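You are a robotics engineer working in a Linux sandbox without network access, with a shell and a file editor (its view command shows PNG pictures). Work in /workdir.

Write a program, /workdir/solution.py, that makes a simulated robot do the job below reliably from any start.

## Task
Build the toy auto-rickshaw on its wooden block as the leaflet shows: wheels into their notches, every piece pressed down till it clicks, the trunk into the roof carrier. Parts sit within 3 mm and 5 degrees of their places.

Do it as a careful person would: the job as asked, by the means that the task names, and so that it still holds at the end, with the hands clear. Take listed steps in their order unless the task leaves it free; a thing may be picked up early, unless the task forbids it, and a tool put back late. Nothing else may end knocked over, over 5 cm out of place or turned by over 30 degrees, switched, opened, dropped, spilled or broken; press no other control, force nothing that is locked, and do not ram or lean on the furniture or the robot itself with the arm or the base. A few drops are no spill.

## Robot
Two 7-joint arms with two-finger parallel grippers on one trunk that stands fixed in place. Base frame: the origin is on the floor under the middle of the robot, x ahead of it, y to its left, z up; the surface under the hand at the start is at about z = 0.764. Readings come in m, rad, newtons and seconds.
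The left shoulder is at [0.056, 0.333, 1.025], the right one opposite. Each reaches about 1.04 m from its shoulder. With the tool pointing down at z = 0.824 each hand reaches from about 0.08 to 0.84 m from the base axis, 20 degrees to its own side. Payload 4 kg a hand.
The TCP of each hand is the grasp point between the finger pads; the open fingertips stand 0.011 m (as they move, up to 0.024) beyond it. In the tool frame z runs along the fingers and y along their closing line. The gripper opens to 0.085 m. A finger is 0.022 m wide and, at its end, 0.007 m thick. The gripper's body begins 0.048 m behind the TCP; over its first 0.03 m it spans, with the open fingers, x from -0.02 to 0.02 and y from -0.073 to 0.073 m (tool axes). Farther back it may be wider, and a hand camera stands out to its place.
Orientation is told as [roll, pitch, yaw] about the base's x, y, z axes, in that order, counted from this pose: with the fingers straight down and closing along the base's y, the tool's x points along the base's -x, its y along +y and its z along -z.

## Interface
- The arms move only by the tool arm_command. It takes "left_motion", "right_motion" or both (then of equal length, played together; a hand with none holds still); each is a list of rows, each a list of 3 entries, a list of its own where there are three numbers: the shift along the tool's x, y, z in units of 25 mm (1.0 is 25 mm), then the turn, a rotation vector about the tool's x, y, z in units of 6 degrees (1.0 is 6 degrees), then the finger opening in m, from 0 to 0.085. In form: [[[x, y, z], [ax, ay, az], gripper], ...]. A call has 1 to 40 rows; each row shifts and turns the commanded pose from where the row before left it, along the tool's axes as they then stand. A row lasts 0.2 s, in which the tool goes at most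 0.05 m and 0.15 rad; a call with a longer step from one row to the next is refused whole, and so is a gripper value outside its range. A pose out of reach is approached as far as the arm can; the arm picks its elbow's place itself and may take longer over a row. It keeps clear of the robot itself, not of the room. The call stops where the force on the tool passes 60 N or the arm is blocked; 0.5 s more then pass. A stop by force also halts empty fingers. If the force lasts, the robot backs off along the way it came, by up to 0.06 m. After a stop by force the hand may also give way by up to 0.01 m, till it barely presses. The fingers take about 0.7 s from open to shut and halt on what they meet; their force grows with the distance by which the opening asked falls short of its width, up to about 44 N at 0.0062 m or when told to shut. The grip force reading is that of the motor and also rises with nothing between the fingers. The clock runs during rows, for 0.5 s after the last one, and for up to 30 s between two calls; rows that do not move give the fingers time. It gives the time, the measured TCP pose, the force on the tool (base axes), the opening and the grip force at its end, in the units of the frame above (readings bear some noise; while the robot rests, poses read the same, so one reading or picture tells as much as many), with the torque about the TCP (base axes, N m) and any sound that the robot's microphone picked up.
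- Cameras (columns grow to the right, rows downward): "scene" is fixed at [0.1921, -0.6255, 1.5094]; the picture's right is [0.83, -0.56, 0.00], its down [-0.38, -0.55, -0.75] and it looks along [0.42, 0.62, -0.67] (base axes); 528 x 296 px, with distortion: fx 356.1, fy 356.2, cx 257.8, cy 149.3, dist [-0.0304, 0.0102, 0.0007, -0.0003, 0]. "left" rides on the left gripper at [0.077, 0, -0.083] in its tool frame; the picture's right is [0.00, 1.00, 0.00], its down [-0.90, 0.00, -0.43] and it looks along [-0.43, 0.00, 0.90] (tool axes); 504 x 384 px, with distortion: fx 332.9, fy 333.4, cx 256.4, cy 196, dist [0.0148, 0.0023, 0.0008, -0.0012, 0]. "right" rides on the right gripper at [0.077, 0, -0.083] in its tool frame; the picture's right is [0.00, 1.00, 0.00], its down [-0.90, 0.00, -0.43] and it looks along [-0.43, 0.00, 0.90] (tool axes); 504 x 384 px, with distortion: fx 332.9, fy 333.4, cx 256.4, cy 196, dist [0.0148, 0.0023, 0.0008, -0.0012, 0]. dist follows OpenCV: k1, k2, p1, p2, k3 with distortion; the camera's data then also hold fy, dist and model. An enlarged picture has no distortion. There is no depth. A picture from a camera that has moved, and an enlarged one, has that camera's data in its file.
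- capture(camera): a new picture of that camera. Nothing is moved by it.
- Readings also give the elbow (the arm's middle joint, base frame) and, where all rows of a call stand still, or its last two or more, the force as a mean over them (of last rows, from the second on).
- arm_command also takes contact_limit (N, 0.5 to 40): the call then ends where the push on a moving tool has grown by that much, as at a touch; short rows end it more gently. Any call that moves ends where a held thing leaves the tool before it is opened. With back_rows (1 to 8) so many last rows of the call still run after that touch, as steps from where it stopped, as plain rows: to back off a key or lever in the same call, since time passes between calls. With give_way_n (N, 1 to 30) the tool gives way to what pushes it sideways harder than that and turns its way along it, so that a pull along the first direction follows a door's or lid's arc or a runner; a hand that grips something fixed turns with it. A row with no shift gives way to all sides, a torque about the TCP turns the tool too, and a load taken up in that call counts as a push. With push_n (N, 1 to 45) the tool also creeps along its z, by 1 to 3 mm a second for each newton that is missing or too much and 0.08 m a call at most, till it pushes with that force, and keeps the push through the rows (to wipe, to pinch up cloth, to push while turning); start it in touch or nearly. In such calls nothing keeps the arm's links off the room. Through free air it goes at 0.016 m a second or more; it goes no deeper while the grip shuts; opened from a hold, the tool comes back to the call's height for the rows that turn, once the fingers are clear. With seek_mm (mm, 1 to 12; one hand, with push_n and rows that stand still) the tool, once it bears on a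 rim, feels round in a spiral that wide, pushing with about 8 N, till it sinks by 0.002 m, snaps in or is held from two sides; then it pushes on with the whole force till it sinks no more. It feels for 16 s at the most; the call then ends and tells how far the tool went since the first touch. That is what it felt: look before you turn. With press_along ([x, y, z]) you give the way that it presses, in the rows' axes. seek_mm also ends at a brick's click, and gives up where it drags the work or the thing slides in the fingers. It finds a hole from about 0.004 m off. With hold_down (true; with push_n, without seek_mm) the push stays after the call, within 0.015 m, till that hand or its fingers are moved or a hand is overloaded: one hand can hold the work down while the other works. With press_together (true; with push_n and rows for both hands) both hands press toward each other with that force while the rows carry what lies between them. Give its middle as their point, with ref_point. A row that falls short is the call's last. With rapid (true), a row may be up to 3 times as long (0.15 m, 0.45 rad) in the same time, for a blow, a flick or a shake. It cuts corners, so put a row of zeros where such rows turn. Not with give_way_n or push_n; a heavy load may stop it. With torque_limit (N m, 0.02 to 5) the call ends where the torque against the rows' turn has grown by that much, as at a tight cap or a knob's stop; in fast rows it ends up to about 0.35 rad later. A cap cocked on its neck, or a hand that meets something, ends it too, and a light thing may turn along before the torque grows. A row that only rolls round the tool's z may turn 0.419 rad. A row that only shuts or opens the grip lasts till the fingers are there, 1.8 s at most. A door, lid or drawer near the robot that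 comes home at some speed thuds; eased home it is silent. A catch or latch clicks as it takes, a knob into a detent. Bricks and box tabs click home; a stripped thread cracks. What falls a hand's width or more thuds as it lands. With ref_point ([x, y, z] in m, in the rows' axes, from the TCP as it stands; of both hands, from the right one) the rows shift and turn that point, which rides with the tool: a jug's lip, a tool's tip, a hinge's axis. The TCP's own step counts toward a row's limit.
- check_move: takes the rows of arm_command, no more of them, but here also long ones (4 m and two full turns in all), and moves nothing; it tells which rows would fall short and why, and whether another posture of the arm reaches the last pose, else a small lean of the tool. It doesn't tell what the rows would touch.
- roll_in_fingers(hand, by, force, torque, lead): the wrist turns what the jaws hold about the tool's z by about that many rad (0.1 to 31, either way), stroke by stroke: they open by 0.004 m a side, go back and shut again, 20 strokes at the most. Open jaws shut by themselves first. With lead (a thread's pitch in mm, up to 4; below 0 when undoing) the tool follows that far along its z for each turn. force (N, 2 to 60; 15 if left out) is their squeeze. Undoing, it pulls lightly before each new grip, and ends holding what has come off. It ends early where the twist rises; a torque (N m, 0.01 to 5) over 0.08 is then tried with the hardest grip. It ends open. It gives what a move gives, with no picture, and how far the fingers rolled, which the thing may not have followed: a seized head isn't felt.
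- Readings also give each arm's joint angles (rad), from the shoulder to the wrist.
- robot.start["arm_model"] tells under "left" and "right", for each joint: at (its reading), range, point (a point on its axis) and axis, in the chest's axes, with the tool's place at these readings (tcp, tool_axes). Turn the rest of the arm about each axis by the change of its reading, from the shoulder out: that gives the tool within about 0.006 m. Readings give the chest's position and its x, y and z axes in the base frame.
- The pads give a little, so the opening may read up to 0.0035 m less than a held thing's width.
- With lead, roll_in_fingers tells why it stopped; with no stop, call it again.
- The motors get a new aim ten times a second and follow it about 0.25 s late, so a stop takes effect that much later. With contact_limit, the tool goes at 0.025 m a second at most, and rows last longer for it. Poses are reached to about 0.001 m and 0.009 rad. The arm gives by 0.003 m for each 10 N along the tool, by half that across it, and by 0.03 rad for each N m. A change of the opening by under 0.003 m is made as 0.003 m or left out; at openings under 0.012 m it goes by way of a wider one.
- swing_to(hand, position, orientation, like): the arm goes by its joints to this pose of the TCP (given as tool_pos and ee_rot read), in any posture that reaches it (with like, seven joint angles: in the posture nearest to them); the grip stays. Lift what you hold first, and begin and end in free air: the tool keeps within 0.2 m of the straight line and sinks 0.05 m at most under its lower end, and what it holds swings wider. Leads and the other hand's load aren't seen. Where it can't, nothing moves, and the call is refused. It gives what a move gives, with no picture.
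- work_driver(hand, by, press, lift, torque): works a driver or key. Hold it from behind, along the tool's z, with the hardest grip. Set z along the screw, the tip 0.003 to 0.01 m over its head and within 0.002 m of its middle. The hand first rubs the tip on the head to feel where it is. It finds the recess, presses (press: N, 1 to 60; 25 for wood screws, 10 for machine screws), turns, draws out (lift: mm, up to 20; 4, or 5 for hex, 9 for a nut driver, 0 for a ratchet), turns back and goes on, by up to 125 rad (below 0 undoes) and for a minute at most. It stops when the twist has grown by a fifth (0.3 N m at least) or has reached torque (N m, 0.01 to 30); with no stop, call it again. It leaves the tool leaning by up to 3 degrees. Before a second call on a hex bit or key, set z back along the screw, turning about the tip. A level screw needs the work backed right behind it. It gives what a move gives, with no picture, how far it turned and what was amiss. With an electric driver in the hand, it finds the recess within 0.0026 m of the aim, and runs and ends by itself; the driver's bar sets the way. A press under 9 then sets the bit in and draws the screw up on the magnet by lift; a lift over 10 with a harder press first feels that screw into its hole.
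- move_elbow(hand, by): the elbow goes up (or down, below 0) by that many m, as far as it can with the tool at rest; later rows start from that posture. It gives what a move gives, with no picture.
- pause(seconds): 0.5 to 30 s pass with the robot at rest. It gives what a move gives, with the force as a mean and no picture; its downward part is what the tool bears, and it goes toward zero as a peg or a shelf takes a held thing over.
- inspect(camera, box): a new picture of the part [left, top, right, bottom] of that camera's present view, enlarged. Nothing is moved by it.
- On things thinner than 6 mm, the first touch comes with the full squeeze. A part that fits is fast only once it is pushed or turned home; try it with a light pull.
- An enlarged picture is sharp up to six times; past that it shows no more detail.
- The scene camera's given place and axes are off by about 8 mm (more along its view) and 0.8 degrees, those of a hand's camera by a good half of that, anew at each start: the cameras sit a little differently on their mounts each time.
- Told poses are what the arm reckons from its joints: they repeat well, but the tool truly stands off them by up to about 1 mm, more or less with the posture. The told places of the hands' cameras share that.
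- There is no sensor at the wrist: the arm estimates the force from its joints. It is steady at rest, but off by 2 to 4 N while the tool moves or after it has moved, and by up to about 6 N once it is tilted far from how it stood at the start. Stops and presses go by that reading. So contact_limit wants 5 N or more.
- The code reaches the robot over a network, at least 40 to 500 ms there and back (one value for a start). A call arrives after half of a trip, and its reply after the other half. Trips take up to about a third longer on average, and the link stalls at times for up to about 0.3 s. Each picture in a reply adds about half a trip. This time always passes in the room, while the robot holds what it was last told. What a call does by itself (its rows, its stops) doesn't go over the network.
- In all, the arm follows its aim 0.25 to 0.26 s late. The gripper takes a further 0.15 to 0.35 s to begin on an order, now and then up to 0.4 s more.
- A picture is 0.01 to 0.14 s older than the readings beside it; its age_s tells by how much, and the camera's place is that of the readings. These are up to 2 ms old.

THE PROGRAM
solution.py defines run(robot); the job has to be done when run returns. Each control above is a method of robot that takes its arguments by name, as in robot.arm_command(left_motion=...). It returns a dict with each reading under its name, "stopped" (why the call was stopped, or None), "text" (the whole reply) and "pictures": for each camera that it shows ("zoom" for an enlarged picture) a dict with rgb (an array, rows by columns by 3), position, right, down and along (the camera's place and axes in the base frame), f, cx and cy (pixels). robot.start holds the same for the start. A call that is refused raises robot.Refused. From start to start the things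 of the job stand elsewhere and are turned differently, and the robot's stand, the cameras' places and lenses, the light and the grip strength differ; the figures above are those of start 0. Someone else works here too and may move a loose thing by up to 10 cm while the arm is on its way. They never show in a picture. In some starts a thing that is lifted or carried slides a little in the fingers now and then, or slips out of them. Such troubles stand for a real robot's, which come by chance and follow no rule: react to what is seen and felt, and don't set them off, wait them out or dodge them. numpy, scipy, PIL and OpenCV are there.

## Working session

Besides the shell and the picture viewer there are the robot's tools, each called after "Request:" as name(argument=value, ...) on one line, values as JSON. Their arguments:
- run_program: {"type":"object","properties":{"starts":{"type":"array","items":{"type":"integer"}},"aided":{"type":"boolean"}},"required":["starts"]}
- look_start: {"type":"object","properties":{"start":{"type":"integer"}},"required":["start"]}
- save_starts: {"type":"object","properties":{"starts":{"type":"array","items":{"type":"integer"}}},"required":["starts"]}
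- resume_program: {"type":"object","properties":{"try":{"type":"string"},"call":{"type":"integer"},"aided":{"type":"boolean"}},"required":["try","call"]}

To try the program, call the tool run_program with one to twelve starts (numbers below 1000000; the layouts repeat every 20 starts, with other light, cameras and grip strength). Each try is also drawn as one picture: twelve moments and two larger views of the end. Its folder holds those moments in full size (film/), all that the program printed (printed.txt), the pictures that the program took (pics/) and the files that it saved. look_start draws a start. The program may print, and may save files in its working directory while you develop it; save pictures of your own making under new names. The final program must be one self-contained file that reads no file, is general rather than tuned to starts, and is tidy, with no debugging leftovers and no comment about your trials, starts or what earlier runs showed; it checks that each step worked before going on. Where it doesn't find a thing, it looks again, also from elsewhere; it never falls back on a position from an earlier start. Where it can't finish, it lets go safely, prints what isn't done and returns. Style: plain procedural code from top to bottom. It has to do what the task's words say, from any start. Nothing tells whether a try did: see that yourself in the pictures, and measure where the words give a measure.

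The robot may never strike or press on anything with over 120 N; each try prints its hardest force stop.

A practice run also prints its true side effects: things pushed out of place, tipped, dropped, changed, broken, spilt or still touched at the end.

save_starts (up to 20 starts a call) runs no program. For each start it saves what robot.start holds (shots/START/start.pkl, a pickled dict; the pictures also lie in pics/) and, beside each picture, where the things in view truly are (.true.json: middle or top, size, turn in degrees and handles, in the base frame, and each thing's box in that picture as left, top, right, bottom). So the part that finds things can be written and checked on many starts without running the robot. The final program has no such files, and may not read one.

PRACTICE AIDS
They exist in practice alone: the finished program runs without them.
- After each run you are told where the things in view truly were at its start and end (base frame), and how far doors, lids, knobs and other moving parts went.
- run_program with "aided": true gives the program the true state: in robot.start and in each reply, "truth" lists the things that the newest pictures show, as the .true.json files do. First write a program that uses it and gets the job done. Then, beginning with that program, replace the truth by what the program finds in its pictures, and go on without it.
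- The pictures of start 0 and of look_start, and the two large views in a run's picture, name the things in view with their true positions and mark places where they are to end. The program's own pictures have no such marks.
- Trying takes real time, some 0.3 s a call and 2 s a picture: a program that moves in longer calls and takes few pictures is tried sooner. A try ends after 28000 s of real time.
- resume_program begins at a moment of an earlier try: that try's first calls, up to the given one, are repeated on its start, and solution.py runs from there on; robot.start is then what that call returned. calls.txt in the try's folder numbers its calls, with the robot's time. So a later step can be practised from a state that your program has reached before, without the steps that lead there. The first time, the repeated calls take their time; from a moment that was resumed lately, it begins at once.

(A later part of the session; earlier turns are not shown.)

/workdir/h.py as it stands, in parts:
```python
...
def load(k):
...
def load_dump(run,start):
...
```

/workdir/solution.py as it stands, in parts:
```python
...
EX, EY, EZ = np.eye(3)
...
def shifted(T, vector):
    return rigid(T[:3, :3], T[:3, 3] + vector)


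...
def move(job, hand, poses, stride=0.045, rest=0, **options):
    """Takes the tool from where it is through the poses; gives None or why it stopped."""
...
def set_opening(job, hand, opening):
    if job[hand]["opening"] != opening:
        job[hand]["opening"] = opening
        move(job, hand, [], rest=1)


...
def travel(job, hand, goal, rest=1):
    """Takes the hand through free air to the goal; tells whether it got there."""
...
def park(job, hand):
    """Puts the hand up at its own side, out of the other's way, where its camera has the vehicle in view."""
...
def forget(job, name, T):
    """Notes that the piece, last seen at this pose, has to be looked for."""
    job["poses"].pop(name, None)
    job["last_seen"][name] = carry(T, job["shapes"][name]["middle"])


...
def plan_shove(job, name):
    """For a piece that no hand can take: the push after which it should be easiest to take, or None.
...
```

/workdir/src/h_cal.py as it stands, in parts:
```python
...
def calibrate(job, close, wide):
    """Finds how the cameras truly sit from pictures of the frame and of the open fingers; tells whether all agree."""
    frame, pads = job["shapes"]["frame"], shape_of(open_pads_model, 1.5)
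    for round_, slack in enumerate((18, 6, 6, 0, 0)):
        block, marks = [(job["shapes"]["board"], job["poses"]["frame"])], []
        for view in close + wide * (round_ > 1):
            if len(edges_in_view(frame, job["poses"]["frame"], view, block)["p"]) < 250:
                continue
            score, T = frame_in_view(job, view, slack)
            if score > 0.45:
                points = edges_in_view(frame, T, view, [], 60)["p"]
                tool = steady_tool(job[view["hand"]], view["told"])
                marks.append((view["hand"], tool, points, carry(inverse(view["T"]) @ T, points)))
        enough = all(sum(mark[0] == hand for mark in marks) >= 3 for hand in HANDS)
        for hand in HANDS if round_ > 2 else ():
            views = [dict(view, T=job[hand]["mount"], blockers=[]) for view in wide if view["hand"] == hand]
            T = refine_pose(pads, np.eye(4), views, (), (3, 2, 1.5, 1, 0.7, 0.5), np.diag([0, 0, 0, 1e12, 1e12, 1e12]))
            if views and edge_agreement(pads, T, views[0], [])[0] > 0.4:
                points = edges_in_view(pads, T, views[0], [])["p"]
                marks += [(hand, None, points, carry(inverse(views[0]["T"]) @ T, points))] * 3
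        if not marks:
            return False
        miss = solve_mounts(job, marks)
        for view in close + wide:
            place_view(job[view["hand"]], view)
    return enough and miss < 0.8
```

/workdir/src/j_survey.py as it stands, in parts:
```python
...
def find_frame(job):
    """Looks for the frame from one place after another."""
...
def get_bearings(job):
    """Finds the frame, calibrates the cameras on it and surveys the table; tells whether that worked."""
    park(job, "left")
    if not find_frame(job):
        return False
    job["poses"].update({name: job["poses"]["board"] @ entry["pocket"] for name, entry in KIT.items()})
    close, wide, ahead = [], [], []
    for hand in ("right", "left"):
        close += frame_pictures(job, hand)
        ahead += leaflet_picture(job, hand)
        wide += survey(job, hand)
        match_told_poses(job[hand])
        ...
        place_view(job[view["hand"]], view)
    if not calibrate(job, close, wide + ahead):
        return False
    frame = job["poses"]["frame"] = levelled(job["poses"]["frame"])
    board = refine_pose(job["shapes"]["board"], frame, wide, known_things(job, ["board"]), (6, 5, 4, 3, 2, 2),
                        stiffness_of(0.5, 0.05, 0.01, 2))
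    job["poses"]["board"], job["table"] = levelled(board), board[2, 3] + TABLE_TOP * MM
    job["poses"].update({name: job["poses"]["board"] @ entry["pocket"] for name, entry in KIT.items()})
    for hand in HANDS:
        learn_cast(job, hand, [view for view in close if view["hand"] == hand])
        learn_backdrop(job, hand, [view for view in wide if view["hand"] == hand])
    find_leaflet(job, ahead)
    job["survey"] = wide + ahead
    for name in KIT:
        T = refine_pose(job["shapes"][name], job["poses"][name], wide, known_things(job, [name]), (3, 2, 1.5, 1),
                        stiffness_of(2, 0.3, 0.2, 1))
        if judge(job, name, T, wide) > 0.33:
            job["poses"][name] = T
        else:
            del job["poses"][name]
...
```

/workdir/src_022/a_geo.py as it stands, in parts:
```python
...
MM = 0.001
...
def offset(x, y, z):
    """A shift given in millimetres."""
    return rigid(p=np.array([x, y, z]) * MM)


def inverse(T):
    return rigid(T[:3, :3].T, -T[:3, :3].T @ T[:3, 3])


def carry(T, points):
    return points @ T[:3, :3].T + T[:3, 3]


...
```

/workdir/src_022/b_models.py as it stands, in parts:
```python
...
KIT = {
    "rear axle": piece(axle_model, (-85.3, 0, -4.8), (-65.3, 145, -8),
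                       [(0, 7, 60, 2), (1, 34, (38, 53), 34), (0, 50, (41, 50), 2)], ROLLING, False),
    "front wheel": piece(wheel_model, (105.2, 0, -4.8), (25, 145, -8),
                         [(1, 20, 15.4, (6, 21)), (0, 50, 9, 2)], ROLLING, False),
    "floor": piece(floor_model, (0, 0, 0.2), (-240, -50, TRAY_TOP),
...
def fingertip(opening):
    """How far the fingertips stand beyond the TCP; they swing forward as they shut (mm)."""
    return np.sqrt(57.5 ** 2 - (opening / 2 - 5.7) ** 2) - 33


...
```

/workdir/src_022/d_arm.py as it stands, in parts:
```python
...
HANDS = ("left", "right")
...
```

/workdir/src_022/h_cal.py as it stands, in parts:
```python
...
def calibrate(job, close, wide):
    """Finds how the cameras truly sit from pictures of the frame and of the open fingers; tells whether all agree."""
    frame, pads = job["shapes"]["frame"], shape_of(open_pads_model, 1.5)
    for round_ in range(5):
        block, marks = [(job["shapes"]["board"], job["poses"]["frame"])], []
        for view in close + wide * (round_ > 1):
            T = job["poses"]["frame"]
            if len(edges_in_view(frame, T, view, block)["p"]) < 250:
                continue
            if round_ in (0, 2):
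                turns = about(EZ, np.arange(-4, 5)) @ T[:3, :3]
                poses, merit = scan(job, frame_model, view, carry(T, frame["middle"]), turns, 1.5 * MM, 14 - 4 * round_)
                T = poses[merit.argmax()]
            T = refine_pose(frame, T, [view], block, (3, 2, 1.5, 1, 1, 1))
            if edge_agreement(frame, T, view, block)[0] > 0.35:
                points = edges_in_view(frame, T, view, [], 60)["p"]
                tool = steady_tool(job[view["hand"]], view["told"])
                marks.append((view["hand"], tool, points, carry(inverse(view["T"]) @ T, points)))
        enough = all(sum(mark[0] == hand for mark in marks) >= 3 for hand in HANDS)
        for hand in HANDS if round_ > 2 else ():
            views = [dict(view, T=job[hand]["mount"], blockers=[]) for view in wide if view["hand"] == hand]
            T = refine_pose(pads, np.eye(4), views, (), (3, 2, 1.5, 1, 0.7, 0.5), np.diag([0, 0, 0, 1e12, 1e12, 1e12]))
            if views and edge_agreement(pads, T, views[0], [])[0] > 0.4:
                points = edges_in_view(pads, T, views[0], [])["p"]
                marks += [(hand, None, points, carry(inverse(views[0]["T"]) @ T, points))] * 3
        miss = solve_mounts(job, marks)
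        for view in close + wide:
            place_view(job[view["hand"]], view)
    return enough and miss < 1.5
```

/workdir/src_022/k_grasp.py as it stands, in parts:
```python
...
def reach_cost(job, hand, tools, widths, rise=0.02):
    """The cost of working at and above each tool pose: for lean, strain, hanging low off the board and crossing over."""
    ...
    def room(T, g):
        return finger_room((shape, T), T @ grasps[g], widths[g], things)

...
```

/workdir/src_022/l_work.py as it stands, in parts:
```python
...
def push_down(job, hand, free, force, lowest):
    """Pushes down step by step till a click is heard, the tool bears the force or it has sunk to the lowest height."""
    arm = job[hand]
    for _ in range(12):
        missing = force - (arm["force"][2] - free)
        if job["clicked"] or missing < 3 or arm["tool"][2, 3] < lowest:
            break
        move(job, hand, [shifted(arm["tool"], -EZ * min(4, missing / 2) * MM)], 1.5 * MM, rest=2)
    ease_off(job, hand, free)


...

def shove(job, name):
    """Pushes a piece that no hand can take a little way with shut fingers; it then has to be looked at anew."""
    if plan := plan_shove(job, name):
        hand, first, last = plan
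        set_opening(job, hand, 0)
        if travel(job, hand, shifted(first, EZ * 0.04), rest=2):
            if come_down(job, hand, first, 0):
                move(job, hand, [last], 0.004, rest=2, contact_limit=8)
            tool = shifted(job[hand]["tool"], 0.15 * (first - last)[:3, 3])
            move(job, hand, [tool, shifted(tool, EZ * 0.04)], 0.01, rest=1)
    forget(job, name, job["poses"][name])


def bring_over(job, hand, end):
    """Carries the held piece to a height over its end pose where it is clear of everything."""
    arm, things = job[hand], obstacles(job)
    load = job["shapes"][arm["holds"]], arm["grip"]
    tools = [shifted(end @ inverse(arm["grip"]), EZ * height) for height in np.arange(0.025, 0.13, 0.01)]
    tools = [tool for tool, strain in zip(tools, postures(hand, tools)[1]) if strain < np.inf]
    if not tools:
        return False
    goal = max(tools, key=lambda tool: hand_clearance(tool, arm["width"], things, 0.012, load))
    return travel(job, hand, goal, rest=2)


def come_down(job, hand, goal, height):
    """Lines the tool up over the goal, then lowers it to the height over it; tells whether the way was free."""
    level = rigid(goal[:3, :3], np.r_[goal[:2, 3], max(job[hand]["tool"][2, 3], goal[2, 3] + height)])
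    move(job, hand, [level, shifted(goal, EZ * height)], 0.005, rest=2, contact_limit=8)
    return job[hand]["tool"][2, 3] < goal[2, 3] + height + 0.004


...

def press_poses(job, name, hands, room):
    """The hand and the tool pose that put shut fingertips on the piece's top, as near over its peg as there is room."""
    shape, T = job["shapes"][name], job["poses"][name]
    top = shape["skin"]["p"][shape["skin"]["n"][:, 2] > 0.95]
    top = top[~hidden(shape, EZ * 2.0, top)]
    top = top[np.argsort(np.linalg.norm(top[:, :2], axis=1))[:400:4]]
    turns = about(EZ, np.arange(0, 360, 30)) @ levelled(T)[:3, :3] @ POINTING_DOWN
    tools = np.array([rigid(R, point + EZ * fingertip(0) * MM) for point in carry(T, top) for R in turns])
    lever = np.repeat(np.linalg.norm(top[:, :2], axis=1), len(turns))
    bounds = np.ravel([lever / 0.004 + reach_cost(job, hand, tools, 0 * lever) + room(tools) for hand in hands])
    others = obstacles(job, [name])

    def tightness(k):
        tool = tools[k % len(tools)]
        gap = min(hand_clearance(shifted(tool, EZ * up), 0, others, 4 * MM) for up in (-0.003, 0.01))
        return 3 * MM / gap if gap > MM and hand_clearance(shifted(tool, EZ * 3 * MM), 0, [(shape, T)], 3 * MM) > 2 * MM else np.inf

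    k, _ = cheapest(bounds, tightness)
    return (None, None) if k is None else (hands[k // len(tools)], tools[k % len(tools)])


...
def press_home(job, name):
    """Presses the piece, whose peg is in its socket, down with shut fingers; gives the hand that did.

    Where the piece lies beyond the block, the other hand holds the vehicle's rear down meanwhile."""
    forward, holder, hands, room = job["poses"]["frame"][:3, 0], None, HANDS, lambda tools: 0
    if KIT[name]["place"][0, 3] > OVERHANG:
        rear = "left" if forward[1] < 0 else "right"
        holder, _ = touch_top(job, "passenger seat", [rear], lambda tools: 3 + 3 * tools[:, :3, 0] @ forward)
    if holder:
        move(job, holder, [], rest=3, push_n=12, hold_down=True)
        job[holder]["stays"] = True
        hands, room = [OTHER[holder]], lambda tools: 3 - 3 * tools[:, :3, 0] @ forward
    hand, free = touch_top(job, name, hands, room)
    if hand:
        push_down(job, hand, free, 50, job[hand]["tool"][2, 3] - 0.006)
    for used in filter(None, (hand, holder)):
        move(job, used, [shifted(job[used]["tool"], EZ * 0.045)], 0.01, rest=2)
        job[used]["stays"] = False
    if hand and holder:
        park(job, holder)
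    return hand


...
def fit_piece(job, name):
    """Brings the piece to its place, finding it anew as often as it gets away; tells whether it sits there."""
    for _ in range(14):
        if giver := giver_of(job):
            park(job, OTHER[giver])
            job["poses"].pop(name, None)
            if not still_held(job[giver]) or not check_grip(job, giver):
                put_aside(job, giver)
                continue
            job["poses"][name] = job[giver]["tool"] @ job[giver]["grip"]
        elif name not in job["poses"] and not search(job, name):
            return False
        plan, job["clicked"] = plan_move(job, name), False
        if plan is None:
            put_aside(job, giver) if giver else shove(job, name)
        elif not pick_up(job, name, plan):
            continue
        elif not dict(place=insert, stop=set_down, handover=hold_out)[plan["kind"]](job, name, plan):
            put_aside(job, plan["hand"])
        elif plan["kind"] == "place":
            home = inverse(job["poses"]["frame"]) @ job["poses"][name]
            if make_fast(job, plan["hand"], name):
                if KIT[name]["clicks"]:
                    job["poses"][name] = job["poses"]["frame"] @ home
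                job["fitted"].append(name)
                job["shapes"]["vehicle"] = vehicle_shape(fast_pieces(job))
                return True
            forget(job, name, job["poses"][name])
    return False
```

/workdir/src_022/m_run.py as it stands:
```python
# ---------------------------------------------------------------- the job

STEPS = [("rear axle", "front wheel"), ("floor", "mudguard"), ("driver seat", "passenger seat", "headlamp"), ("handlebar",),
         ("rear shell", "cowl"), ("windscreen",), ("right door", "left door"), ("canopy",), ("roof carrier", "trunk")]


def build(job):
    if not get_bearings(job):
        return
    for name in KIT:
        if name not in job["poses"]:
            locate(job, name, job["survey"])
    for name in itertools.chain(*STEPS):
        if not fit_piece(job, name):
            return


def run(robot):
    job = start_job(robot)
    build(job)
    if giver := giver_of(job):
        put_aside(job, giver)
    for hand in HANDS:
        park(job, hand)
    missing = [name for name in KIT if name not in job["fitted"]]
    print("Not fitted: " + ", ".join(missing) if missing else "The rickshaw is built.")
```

```bash
cd /workdir && export OMP_NUM_THREADS=1 && python - <<'E'
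s=open('src/l_work.py').read()
s=s.replace('''def press_poses(job, name, hands, room):''','''def over_socket(name, points):
    """Which points, in the piece's axes, lie over a socket that a fingertip could slip into."""
    rims = np.reshape(KIT[name]["model"]()[1], (-1, 4, 4, 3))[:, :, 0, :2]
    low, high = rims.min(1), rims.max(1)
    return ((points[..., None, :2] > low) & (points[..., None, :2] < high) & (high - low > 8 * MM)).all(-1).any(-1)


def press_poses(job, name, hands, room):''')
s=s.replace('''    bounds = np.ravel([lever / 0.004 + reach_cost(job, hand, tools, 0 * lever) + room(tools) for hand in hands])
''','''    tips = np.array([(x, y, fingertip(0)) for x in (-7, 7) for y in (-2.5, 2.5)]) * MM
    unsure = over_socket(name, np.array([carry(inverse(T) @ tool, tips) for tool in tools])).sum(1)
    bounds = np.ravel([lever / 0.004 + unsure + reach_cost(job, hand, tools, 0 * lever) + room(tools) for hand in hands])
''')
s=s.replace("push_down(job, hand, free, 50, job","push_down(job, hand, free, 56, job")
s=s.replace('''    for _ in range(12):
        missing''','''    for _ in range(14):
        missing''')
open('src/l_work.py','w').write(s)
s=open('src/h_cal.py').read()
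s=s.replace("miss < 0.8","miss < 1")
open('src/h_cal.py','w').write(s)
E
cat > t33.py <<'E'
from h import *
import warnings; warnings.filterwarnings('ignore')
job,V=load_dump('022',136)
for d,nxt in (('022_start136','cowl'),('022_start131','cowl'),('022_start130','cowl'),('022_start137','cowl'),('022_start145','cowl'),('020_start123','cowl'),('020_start124','cowl')):
  for name,nxt in (('floor','mudguard'),('mudguard','driver_seat'),('rear shell','cowl'),('cowl','windscreen'),('canopy','roof_carrier')):
    f='runs/%s/ck_%s.pkl'%(d,nxt)
    if not os.path.exists(f): continue
    S=pickle.load(open(f,'rb'))
    for k,v in S.items():
        if k in HANDS: job[k].update(v)
        else: job[k]=v
    t=time.time(); hand,tool=press_poses(job,name,HANDS,lambda t:0)
    D=inverse(job['poses'][name])@tool@offset(0,0,fingertip(0))
    print(d,name,hand,D[:3,3]*1000,'%.0f'%np.degrees(np.arctan2(D[1,0],D[0,0])),'%.1fs'%(time.time()-t))
E
python t33.py
```

```text
022_start136 floor right [ 4.84 -0.48  9.  ] 180 0.5s
022_start136 mudguard right [ 0.82  0.33 35.  ] 150 0.1s
022_start136 rear shell right [-0.58  0.13 89.2 ] -0 0.2s
022_start131 floor right [ 4.84 -0.48  9.  ] -0 1.1s
022_start131 mudguard right [ 0.82  0.33 35.  ] 120 0.1s
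022_start131 rear shell right [-0.58  0.13 89.2 ] -0 0.1s
022_start130 floor left [ 4.84 -0.48  9.  ] -0 0.7s
022_start130 mudguard right [ 0.82  0.33 35.  ] 120 0.1s
022_start130 rear shell left [-0.58  0.13 89.2 ] -0 0.2s
022_start130 cowl right [ 5.3   1.69 49.  ] -0 1.1s
022_start130 canopy left [-1.    1.31 11.8 ] 30 0.3s
022_start137 floor right [ 4.84 -0.48  9.  ] 180 1.6s
022_start137 mudguard right [ 0.82  0.33 35.  ] 150 0.2s
022_start137 rear shell right [-0.58  0.13 89.2 ] -180 0.1s
022_start137 cowl right [ 5.3   1.69 49.  ] -0 0.9s
022_start137 canopy left [-1.    1.31 11.8 ] 30 0.2s
022_start145 floor left [ 4.84 -0.48  9.  ] -0 0.8s
022_start145 mudguard right [ 0.82  0.33 35.  ] 30 0.2s
022_start145 rear shell left [-0.58  0.13 89.2 ] 180 0.1s
020_start123 floor right [ 4.84 -0.48  9.  ] -0 0.7s
020_start123 mudguard right [ 0.82  0.33 35.  ] 120 0.2s
020_start123 rear shell right [-0.58  0.13 89.2 ] -180 0.2s
020_start123 cowl right [ 5.3   1.69 49.  ] -0 1.3s
020_start123 canopy right [-1.    1.31 11.8 ] 150 0.2s
020_start124 floor right [ 4.84 -0.48  9.  ] -0 1.5s
020_start124 mudguard right [ 0.82  0.33 35.  ] 150 0.3s
020_start124 rear shell left [-0.58  0.13 89.2 ] 180 0.2s
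020_start124 cowl right [ 5.3   1.69 49.  ] -180 0.8s
020_start124 canopy left [-1.    1.31 11.8 ] -180 0.3s
```

```bash
cd /workdir && cat src/i_find.py src/f_colour.py
```

```text
# ---------------------------------------------------------------- finding the pieces

def judge(job, name, T, views):
    """How well the views bear out the piece at this pose, from 0 to about 1, by its edges and colours."""
    shape, blockers = job["shapes"][name], known_things(job, [name])
    total = weight = 0.0
    for view in views:
        share, count = edge_agreement(shape, T, view, blockers)
        if not count:
            continue
        eye = carry(inverse(T), view["T"][:3, 3])
        probes, paints, signs = colour_probes(shape, eye, visible_edges(shape, eye), 80)
        seen = in_sight(view, carry(T, probes), blockers)
        if min((seen & (signs > 0)).sum(), (seen & (signs < 0)).sum()) < 8:
            continue
        evidence = colour_evidence(job, view, project(view, carry(T, probes))[0], paints)
        contrast = (evidence[seen & (signs > 0)].mean() - evidence[seen & (signs < 0)].mean()) / 2
        total += seen.mean() * (0.6 * share + 0.4 * contrast)
        weight += seen.mean()
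    return total / max(weight, 0.6)


def score_of(fit):
    return fit[0]


def misplaced_paint(job, name, T, views):
    """How much of the piece at this pose shows another of its vivid colours than it should; this tells front from back."""
    shape, wrong = job["shapes"][name], []
    vivid = np.intersect1d(shape["colours"], [COLOURS.index(colour) for colour in ("green", "red", "yellow")])
    for view in views:
        points, paints, _ = visible_skin(shape, carry(inverse(T), view["T"][:3, 3]), 400)
        seen = in_sight(view, carry(T, points), known_things(job, [name]))
        if seen.any() and len(vivid):
            pixels = project(view, carry(T, points[seen]))[0]
            rival = colour_evidence(job, view, pixels, vivid[:, None]).max(0)
            wrong.append(np.maximum(0, rival - np.maximum(0, colour_evidence(job, view, pixels, paints[seen]))).mean())
    return np.mean(wrong) if wrong else 0


def ground_height(job, points):
    """The height of table or board under the points."""
    shape, T = job["shapes"]["board"], job["poses"]["board"]
    local = carry(inverse(T), points)
    height = np.full(len(points), TABLE_TOP * MM)
    for corners in shape["outlines"]:
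        over = ((local[:, :2] > corners.min(0)[:2]) & (local[:, :2] < corners.max(0)[:2])).all(1)
        height[over] = np.maximum(height[over], corners[:, 2].max())
    return height + T[2, 3]


def hover_height(job, name, T):
    """How far the piece at this pose floats over the ground; below 0 it sinks into it."""
    points = carry(T, job["shapes"][name]["probes"])
    return (points[:, 2] - ground_height(job, points)).min()


def colour_spots(job, name, views):
    """Places where the views show about as much of the piece's colours as it has, the likeliest first."""
    shape, board = job["shapes"][name], job["poses"]["board"]
    pitch, half = 4 * MM, 160
    paints, counts = np.unique(shape["skin"]["colour"], return_counts=True)
    paints, counts = paints[counts > 0.03 * counts.sum()], counts[counts > 0.03 * counts.sum()]
    expected = counts * shape["skin"]["area"] / 4 / pitch ** 2
    steps = np.arange(-int(shape["reach"] / pitch) - 5, int(shape["reach"] / pitch) + 6) * pitch
    radius = np.hypot(steps, steps[:, None]) / (shape["reach"] + pitch)
    disc, ring = (radius < 1) * (1 - 0.5 * radius ** 2), (radius >= 1) & (radius < radius[0].min())
    centre = carry(board, np.array([0, 45, TABLE_TOP + 25]) * MM)
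    total, weight = 0, 0.3
    for view in views:
        above = from_above(view, centre, pitch, half)
        cover = cv2.filter2D(above["valid"].astype(np.float32), -1, disc / disc.sum()) ** 4
        above["valid"] &= sample(ground_of(job, view, [name]), above["pixels"]) < 2
        maps = np.clip(2 * colour_maps(job, view, above, paints), 0, 1)
        found = np.array([cv2.filter2D(m, -1, disc) for m in maps]) / expected[:, None, None]
        merit = np.average(np.tanh(1.5 * found), 0, counts ** 0.3) - 1.5 * cv2.filter2D(maps.max(0), -1, ring / ring.sum())
        total, weight = total + cover * merit, weight + cover
    local = carry(inverse(board), above["ground"])[..., :2]
    merit = total / weight - 2 * np.linalg.norm(local - np.clip(local, *job["shapes"]["board"]["bounds"][:, :2]), axis=2)
    peaks = (merit >= cv2.dilate(merit, np.ones((11, 11)))) & (merit > 0.1)
    return above["ground"][peaks][np.argsort(-merit[peaks])]


def views_of(job, name, centre, views):
    """The three views that show most of the room that the piece would take up at the centre."""
    points = centre + sphere_points(40) * job["shapes"][name]["reach"] * [0.8, 0.8, 0.1] + EZ * 0.01
    shares = np.array([in_sight(view, points, known_things(job, [name])).mean() for view in views])
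    return [views[k] for k in np.argsort(-shares)[:3] if shares[k] > max(0.3, shares.max() - 0.25)]


@functools.cache
def all_turns(name):
    """Orientations some 15 degrees apart; of those that look alike only one is kept."""
    tips = rotation([turn_between(down, -EZ) for down in np.r_[sphere_points(150), np.eye(3), -np.eye(3)]])
    turns = (about(EZ, np.arange(0, 360, 15))[:, None] @ tips).reshape(-1, 3, 3)
    likeness = np.einsum("nij,tji->nt", turns, np.array(KIT[name]["twins"])[:, :3, :3])
    return turns[likeness[:, 0] > likeness.max(1) - 0.02]


def alike(name, A, B):
    """The angle between two poses of a piece, apart from turns that leave it the same."""
    return min(angle_between(A @ twin, B) for twin in KIT[name]["twins"])


def scan_together(job, name, centre, views, turns, pitch, reach):
    """For each turn, the pose on which the views agree and its merit; the ground settles what they leave open."""
    shape = job["shapes"][name]
    resting = ground_height(job, centre[None]) - ((shape["hull"] - shape["middle"]) @ turns[:, 2].T).min(0)
    scans = [scan(job, KIT[name]["model"], view, centre, turns, pitch, reach) for view in views]
    middles = np.array([poses[:, :3, 3] + turns @ shape["middle"] for poses, _ in scans])
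    sights = unit(middles - np.array([view["T"][:3, 3] for view in views])[:, None])
    across = np.eye(3) - sights[..., :, None] * sights[..., None, :]
    pull = (across @ middles[..., None]).sum(0) + 0.02 * resting[:, None, None] * EZ[:, None]
    middle = np.linalg.solve(across.sum(0) + np.diag([0, 0, 0.02]), pull)[..., 0]
    discord = np.linalg.norm(across @ (middle - middles)[..., None], axis=(2, 3)).mean(0)
    poses = scans[0][0]
    poses[:, :3, 3] = middle - turns @ shape["middle"]
    return poses, np.mean([merit for _, merit in scans], 0) - 0.02 * discord / pitch


SMALL_TURNS = rotation(np.radians(3.5) * np.array([step for step in itertools.product(range(-3, 4), repeat=3)
                                                    if np.linalg.norm(step) < 3.1]))


def squared(shape, T):
    """The pose tipped about the shape's middle till the axis that is nearest to upright stands upright."""
    up = T[2, :3]
    axis = np.sign(up) * np.eye(3)[np.abs(up).argmax()]
    return T @ nudged(np.eye(4), np.r_[0, 0, 0, turn_between(axis, up)], shape["middle"])


def settle(job, name, T, views, pitch):
    """Refines a rough pose of a resting piece; gives its score, which is lower where it floats or sinks in, and the pose."""
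    shape = job["shapes"][name]
    near, merit = scan_together(job, name, carry(T, shape["middle"]), views, SMALL_TURNS @ T[:3, :3], pitch, 6)
    T = refine_pose(shape, near[merit.argmax()], views, known_things(job, [name]), (3, 2.5, 2, 1.5, 1, 1, 1, 1),
                    np.diag([0, 0, 0.3 / MM ** 2, 0, 0, 0]))
    height = hover_height(job, name, T)
    gap = clearance(shape, T, known_things(job, [name, "board", "leaflet"]), 0.05)
    sinking = 9 if distance_between(T, job["poses"]["board"] @ KIT[name]["pocket"]) < 0.006 else 2.5
    unlikely = max(0, min(height, gap) / MM - 3) + 2 * max(0, -height / MM - sinking) + 5 * max(0, -gap / MM - 2)
    return judge(job, name, T, views) - misplaced_paint(job, name, T, views) + 0.015 * T[2, 2] - 0.01 * unlikely, T


def fit_anywise(job, name, centre, views, tries=6):
    """The score and the likeliest pose of the piece near the centre, in any orientation.

    The best find is also tried standing square on the ground, and back to front."""
    shape, turns = job["shapes"][name], all_turns(name)
    pitch = np.clip(shape["reach"] / 16, 1.2 * MM, 5 * MM)
    poses, merit = scan_together(job, name, centre, views, turns, pitch, 7 if len(turns) > 500 else 18)
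    tried = []
    for T in poses[np.argsort(-merit)[:200]]:
        if len(tried) < tries and all(alike(name, T, U) >= 20 for U in tried):
            tried.append(T)
    best = max((settle(job, name, T, views, pitch / 2) for T in tried), key=score_of)
    best = max(best, settle(job, name, squared(shape, best[1]), views, pitch / 2), key=score_of)
    reverse = nudged(np.eye(4), np.r_[0, 0, 0, EZ * np.pi], shape["middle"])
    return max(best, settle(job, name, best[1] @ reverse, views, pitch / 2), key=score_of)
# ---------------------------------------------------------------- colours

# For each colour: brightness and its spread, hue (the two colour differences), spread along and across that hue.
PAINTS = dict(green=(4.3, 0.5, -0.92, 0.18, 0.38, 0.13), black=(4.0, 0.45, 0.06, 0.05, 0.1, 0.05),
              red=(4.3, 0.45, 1.3, 0.61, 0.33, 0.08), yellow=(4.4, 0.45, 0.4, 1.55, 0.5, 0.16),
              blue=(4.6, 0.45, -0.46, -0.62, 0.2, 0.08), white=(5.25, 0.3, 0.01, 0.02, 0.05, 0.04),
              grey=(4.9, 0.4, 0.01, 0.01, 0.06, 0.04), tan=(4.6, 0.4, 0.58, 0.68, 0.15, 0.05),
              chrome=(4.9, 0.5, 0.15, 0.18, 0.3, 0.08), wood=(4.7, 0.3, 0.39, 0.51, 0.07, 0.04),
              walnut=(4.45, 0.3, 0.44, 0.44, 0.1, 0.04), paper=(5.25, 0.25, 0.04, 0.12, 0.06, 0.04))
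COLOUR_LOW, COLOUR_STEP, COLOUR_BINS = np.array([2.6, -1.8, -1.3]), np.array([0.25, 0.04, 0.04]), np.array([13, 100, 100])


def colour_bins(arm, colours):
    cell = np.clip(((colours - arm["cast"] - COLOUR_LOW) / COLOUR_STEP).astype(int), 0, COLOUR_BINS - 1)
    return np.ravel_multi_index(np.moveaxis(cell, -1, 0), COLOUR_BINS)


def learn_cast(job, hand, views):
    """Takes the camera's colour cast from the grey frame."""
    shape, T = job["shapes"]["frame"], job["poses"]["frame"]
    seen = []
    for view in views:
        points = carry(T, visible_skin(shape, carry(inverse(T), view["T"][:3, 3]), 200)[0])
        seen.append(sample(view["image"], project(view, points[in_sight(view, points, [])])[0]))
    job[hand]["cast"] = np.median(np.vstack(seen), 0) * [0, 1, 1]


def ground_of(job, view, without=()):
    """For each pixel: 0 where it shows the board or what lies on it, 1 beside the board, 2 under a known thing."""
    ground = 1 - silhouette(view, [(job["shapes"]["board"], job["poses"]["board"])])
    ground[silhouette(view, known_things(job, ["board", *without])) >= view["free"]] = 2
    return ground


def learn_backdrop(job, hand, views):
    """Tabulates, on and beside the board, how much each pixel colour speaks for each paint (from -1 to 1)."""
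    arm = job[hand]
    counts = np.zeros(3 * COLOUR_BINS.prod())
    for view in views:
        cells = colour_bins(arm, view["image"]) + ground_of(job, view).astype(int) * COLOUR_BINS.prod()
        counts += np.bincount(cells.ravel(), minlength=len(counts))
    counts = gaussian_filter(counts.reshape(3, *COLOUR_BINS)[:2], (0, 1.2, 0.8, 0.8)).reshape(2, -1)
    usual = counts / counts.sum(1, keepdims=True) + 0.03 / COLOUR_BINS.prod()
    light, *hue = (np.indices(COLOUR_BINS).reshape(3, -1) + 0.5) * COLOUR_STEP[:, None] + COLOUR_LOW[:, None]
    table = []
    for colour in COLOURS:
        level, spread, a, b, along, across = PAINTS[colour]
        u, v = unit(np.array([[a, b], [-b, a]])) @ (np.array(hue) - [[a], [b]])
        paint = np.exp(-0.5 * (((light - level) / spread) ** 2 + (u / along) ** 2 + (v / across) ** 2))
        table.append(np.minimum(np.log10(0.1 + paint / paint.sum() / usual), 1))
    arm["evidence"] = np.array(table, np.float32)


def colour_evidence(job, view, pixels, paints, colours=None):
    """How much the view's pixels speak for the paints."""
    arm = job[view["hand"]]
    if "beside" not in view:
        view["beside"] = 1 - silhouette(view, [(job["shapes"]["board"], job["poses"]["board"])])
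    colours = sample(view["image"], pixels) if colours is None else colours
    return arm["evidence"][paints, sample(view["beside"], pixels), colour_bins(arm, colours)]
```

```bash
cd /workdir && export OMP_NUM_THREADS=1 && python - <<'E'
s=open('src/l_work.py').read()
old=s[s.index("def shove("):s.index("def bring_over(")]
new='''def shove(job, name):
    """Pushes a piece that no hand can take a little way with shut fingers; it then has to be looked at anew.

    Where that can't be done either, the piece may have been mistaken, and its search begins afresh."""
    plan = plan_shove(job, name)
    if plan:
        hand, first, last = plan
        set_opening(job, hand, 0)
        if travel(job, hand, shifted(first, EZ * 0.04), rest=2):
            if come_down(job, hand, first, 0):
                move(job, hand, [last], 0.004, rest=2, contact_limit=8)
            tool = shifted(job[hand]["tool"], 0.15 * (first - last)[:3, 3])
            move(job, hand, [tool, shifted(tool, EZ * 0.04)], 0.01, rest=1)
    forget(job, name, job["poses"][name] if plan else job["poses"]["board"] @ KIT[name]["pocket"])


'''
s=s.replace(old,new)
open('src/l_work.py','w').write(s)
s=open('src/j_survey.py').read()
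s=s.replace('''    park(job, "left")
    if not find_frame(job):''','''    for hand in HANDS:
        job[hand]["mount"] = job[hand]["told_mount"]
    park(job, "left")
    if not find_frame(job):''')
open('src/j_survey.py','w').write(s)
s=open('src/m_run.py').read()
s=s.replace("    if not get_bearings(job):\n","    if not any(get_bearings(job) for _ in range(3)):\n")
open('src/m_run.py','w').write(s)
E
./build.sh x_dev.py && python -c "import ast;ast.parse(open('solution.py').read())" && cp -r src src_023 && cat st.py
```

```text
# per piece: summary of lower/push results over runs.  usage: st.py RUN [piece substr]
import sys,glob,re
out={}
for f in sorted(glob.glob(f'runs/{sys.argv[1]}_start*/log.txt')):
    s=f.split('start')[1].split('/')[0]; piece=None; snap=False
    for l in open(f):
        m=re.search(r'== (.*) call',l)
        if m: piece=m.group(1); row=out.setdefault(piece,{}).setdefault(s,[]); continue
        if piece is None: continue
        if 'heard: snap' in l: snap=True
        if 'thud' in l or 'left the tool' in l: row.append('DROP')
        m=re.search(r'(lower|push_down) \{(.*?)\} at \[(.*?)\] F \[(.*?)\]',l)
        if m:
            p=[float(x) for x in m.group(3).split(',')]; F=[float(x) for x in m.group(4).split(',')]
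            if m.group(1)=='lower':
                lim=m.group(2).split(':')[1]
                row.append(('(%.1f %.1f %.1f)'%tuple(p) if abs(p[2])<20 and lim!='8' else 'tip' if lim=='8' else 'set')+('*' if snap else ''))
            else:
                if row and row[-1].startswith('P'): row.pop()
                row.append('P%.0f'%F[2]+('(%.1f %.1f %.1f)'%tuple(p) if abs(p[2])<9 else '')+('*' if snap else ''))
            snap=False
        for k,t in (('pick_up.*False','pickX'),('insert.*False','insX'),('search.*->','search'),('STOP','stop'),('HANDOVER','HO'),('NONE','NONE'),('NOPATH','NOPATH'),('CRASH','CRASH')):
            if re.search(k,l): row.append(t)
for p,d in out.items():
    if len(sys.argv)>2 and not any(a in p for a in sys.argv[2:]): continue
    print(p)
    for s,r in d.items(): print('  ',s,' '.join(r[:22]).replace('-0.0','0').replace('0.0','0'),'...%d'%len(r) if len(r)>22 else '')
```

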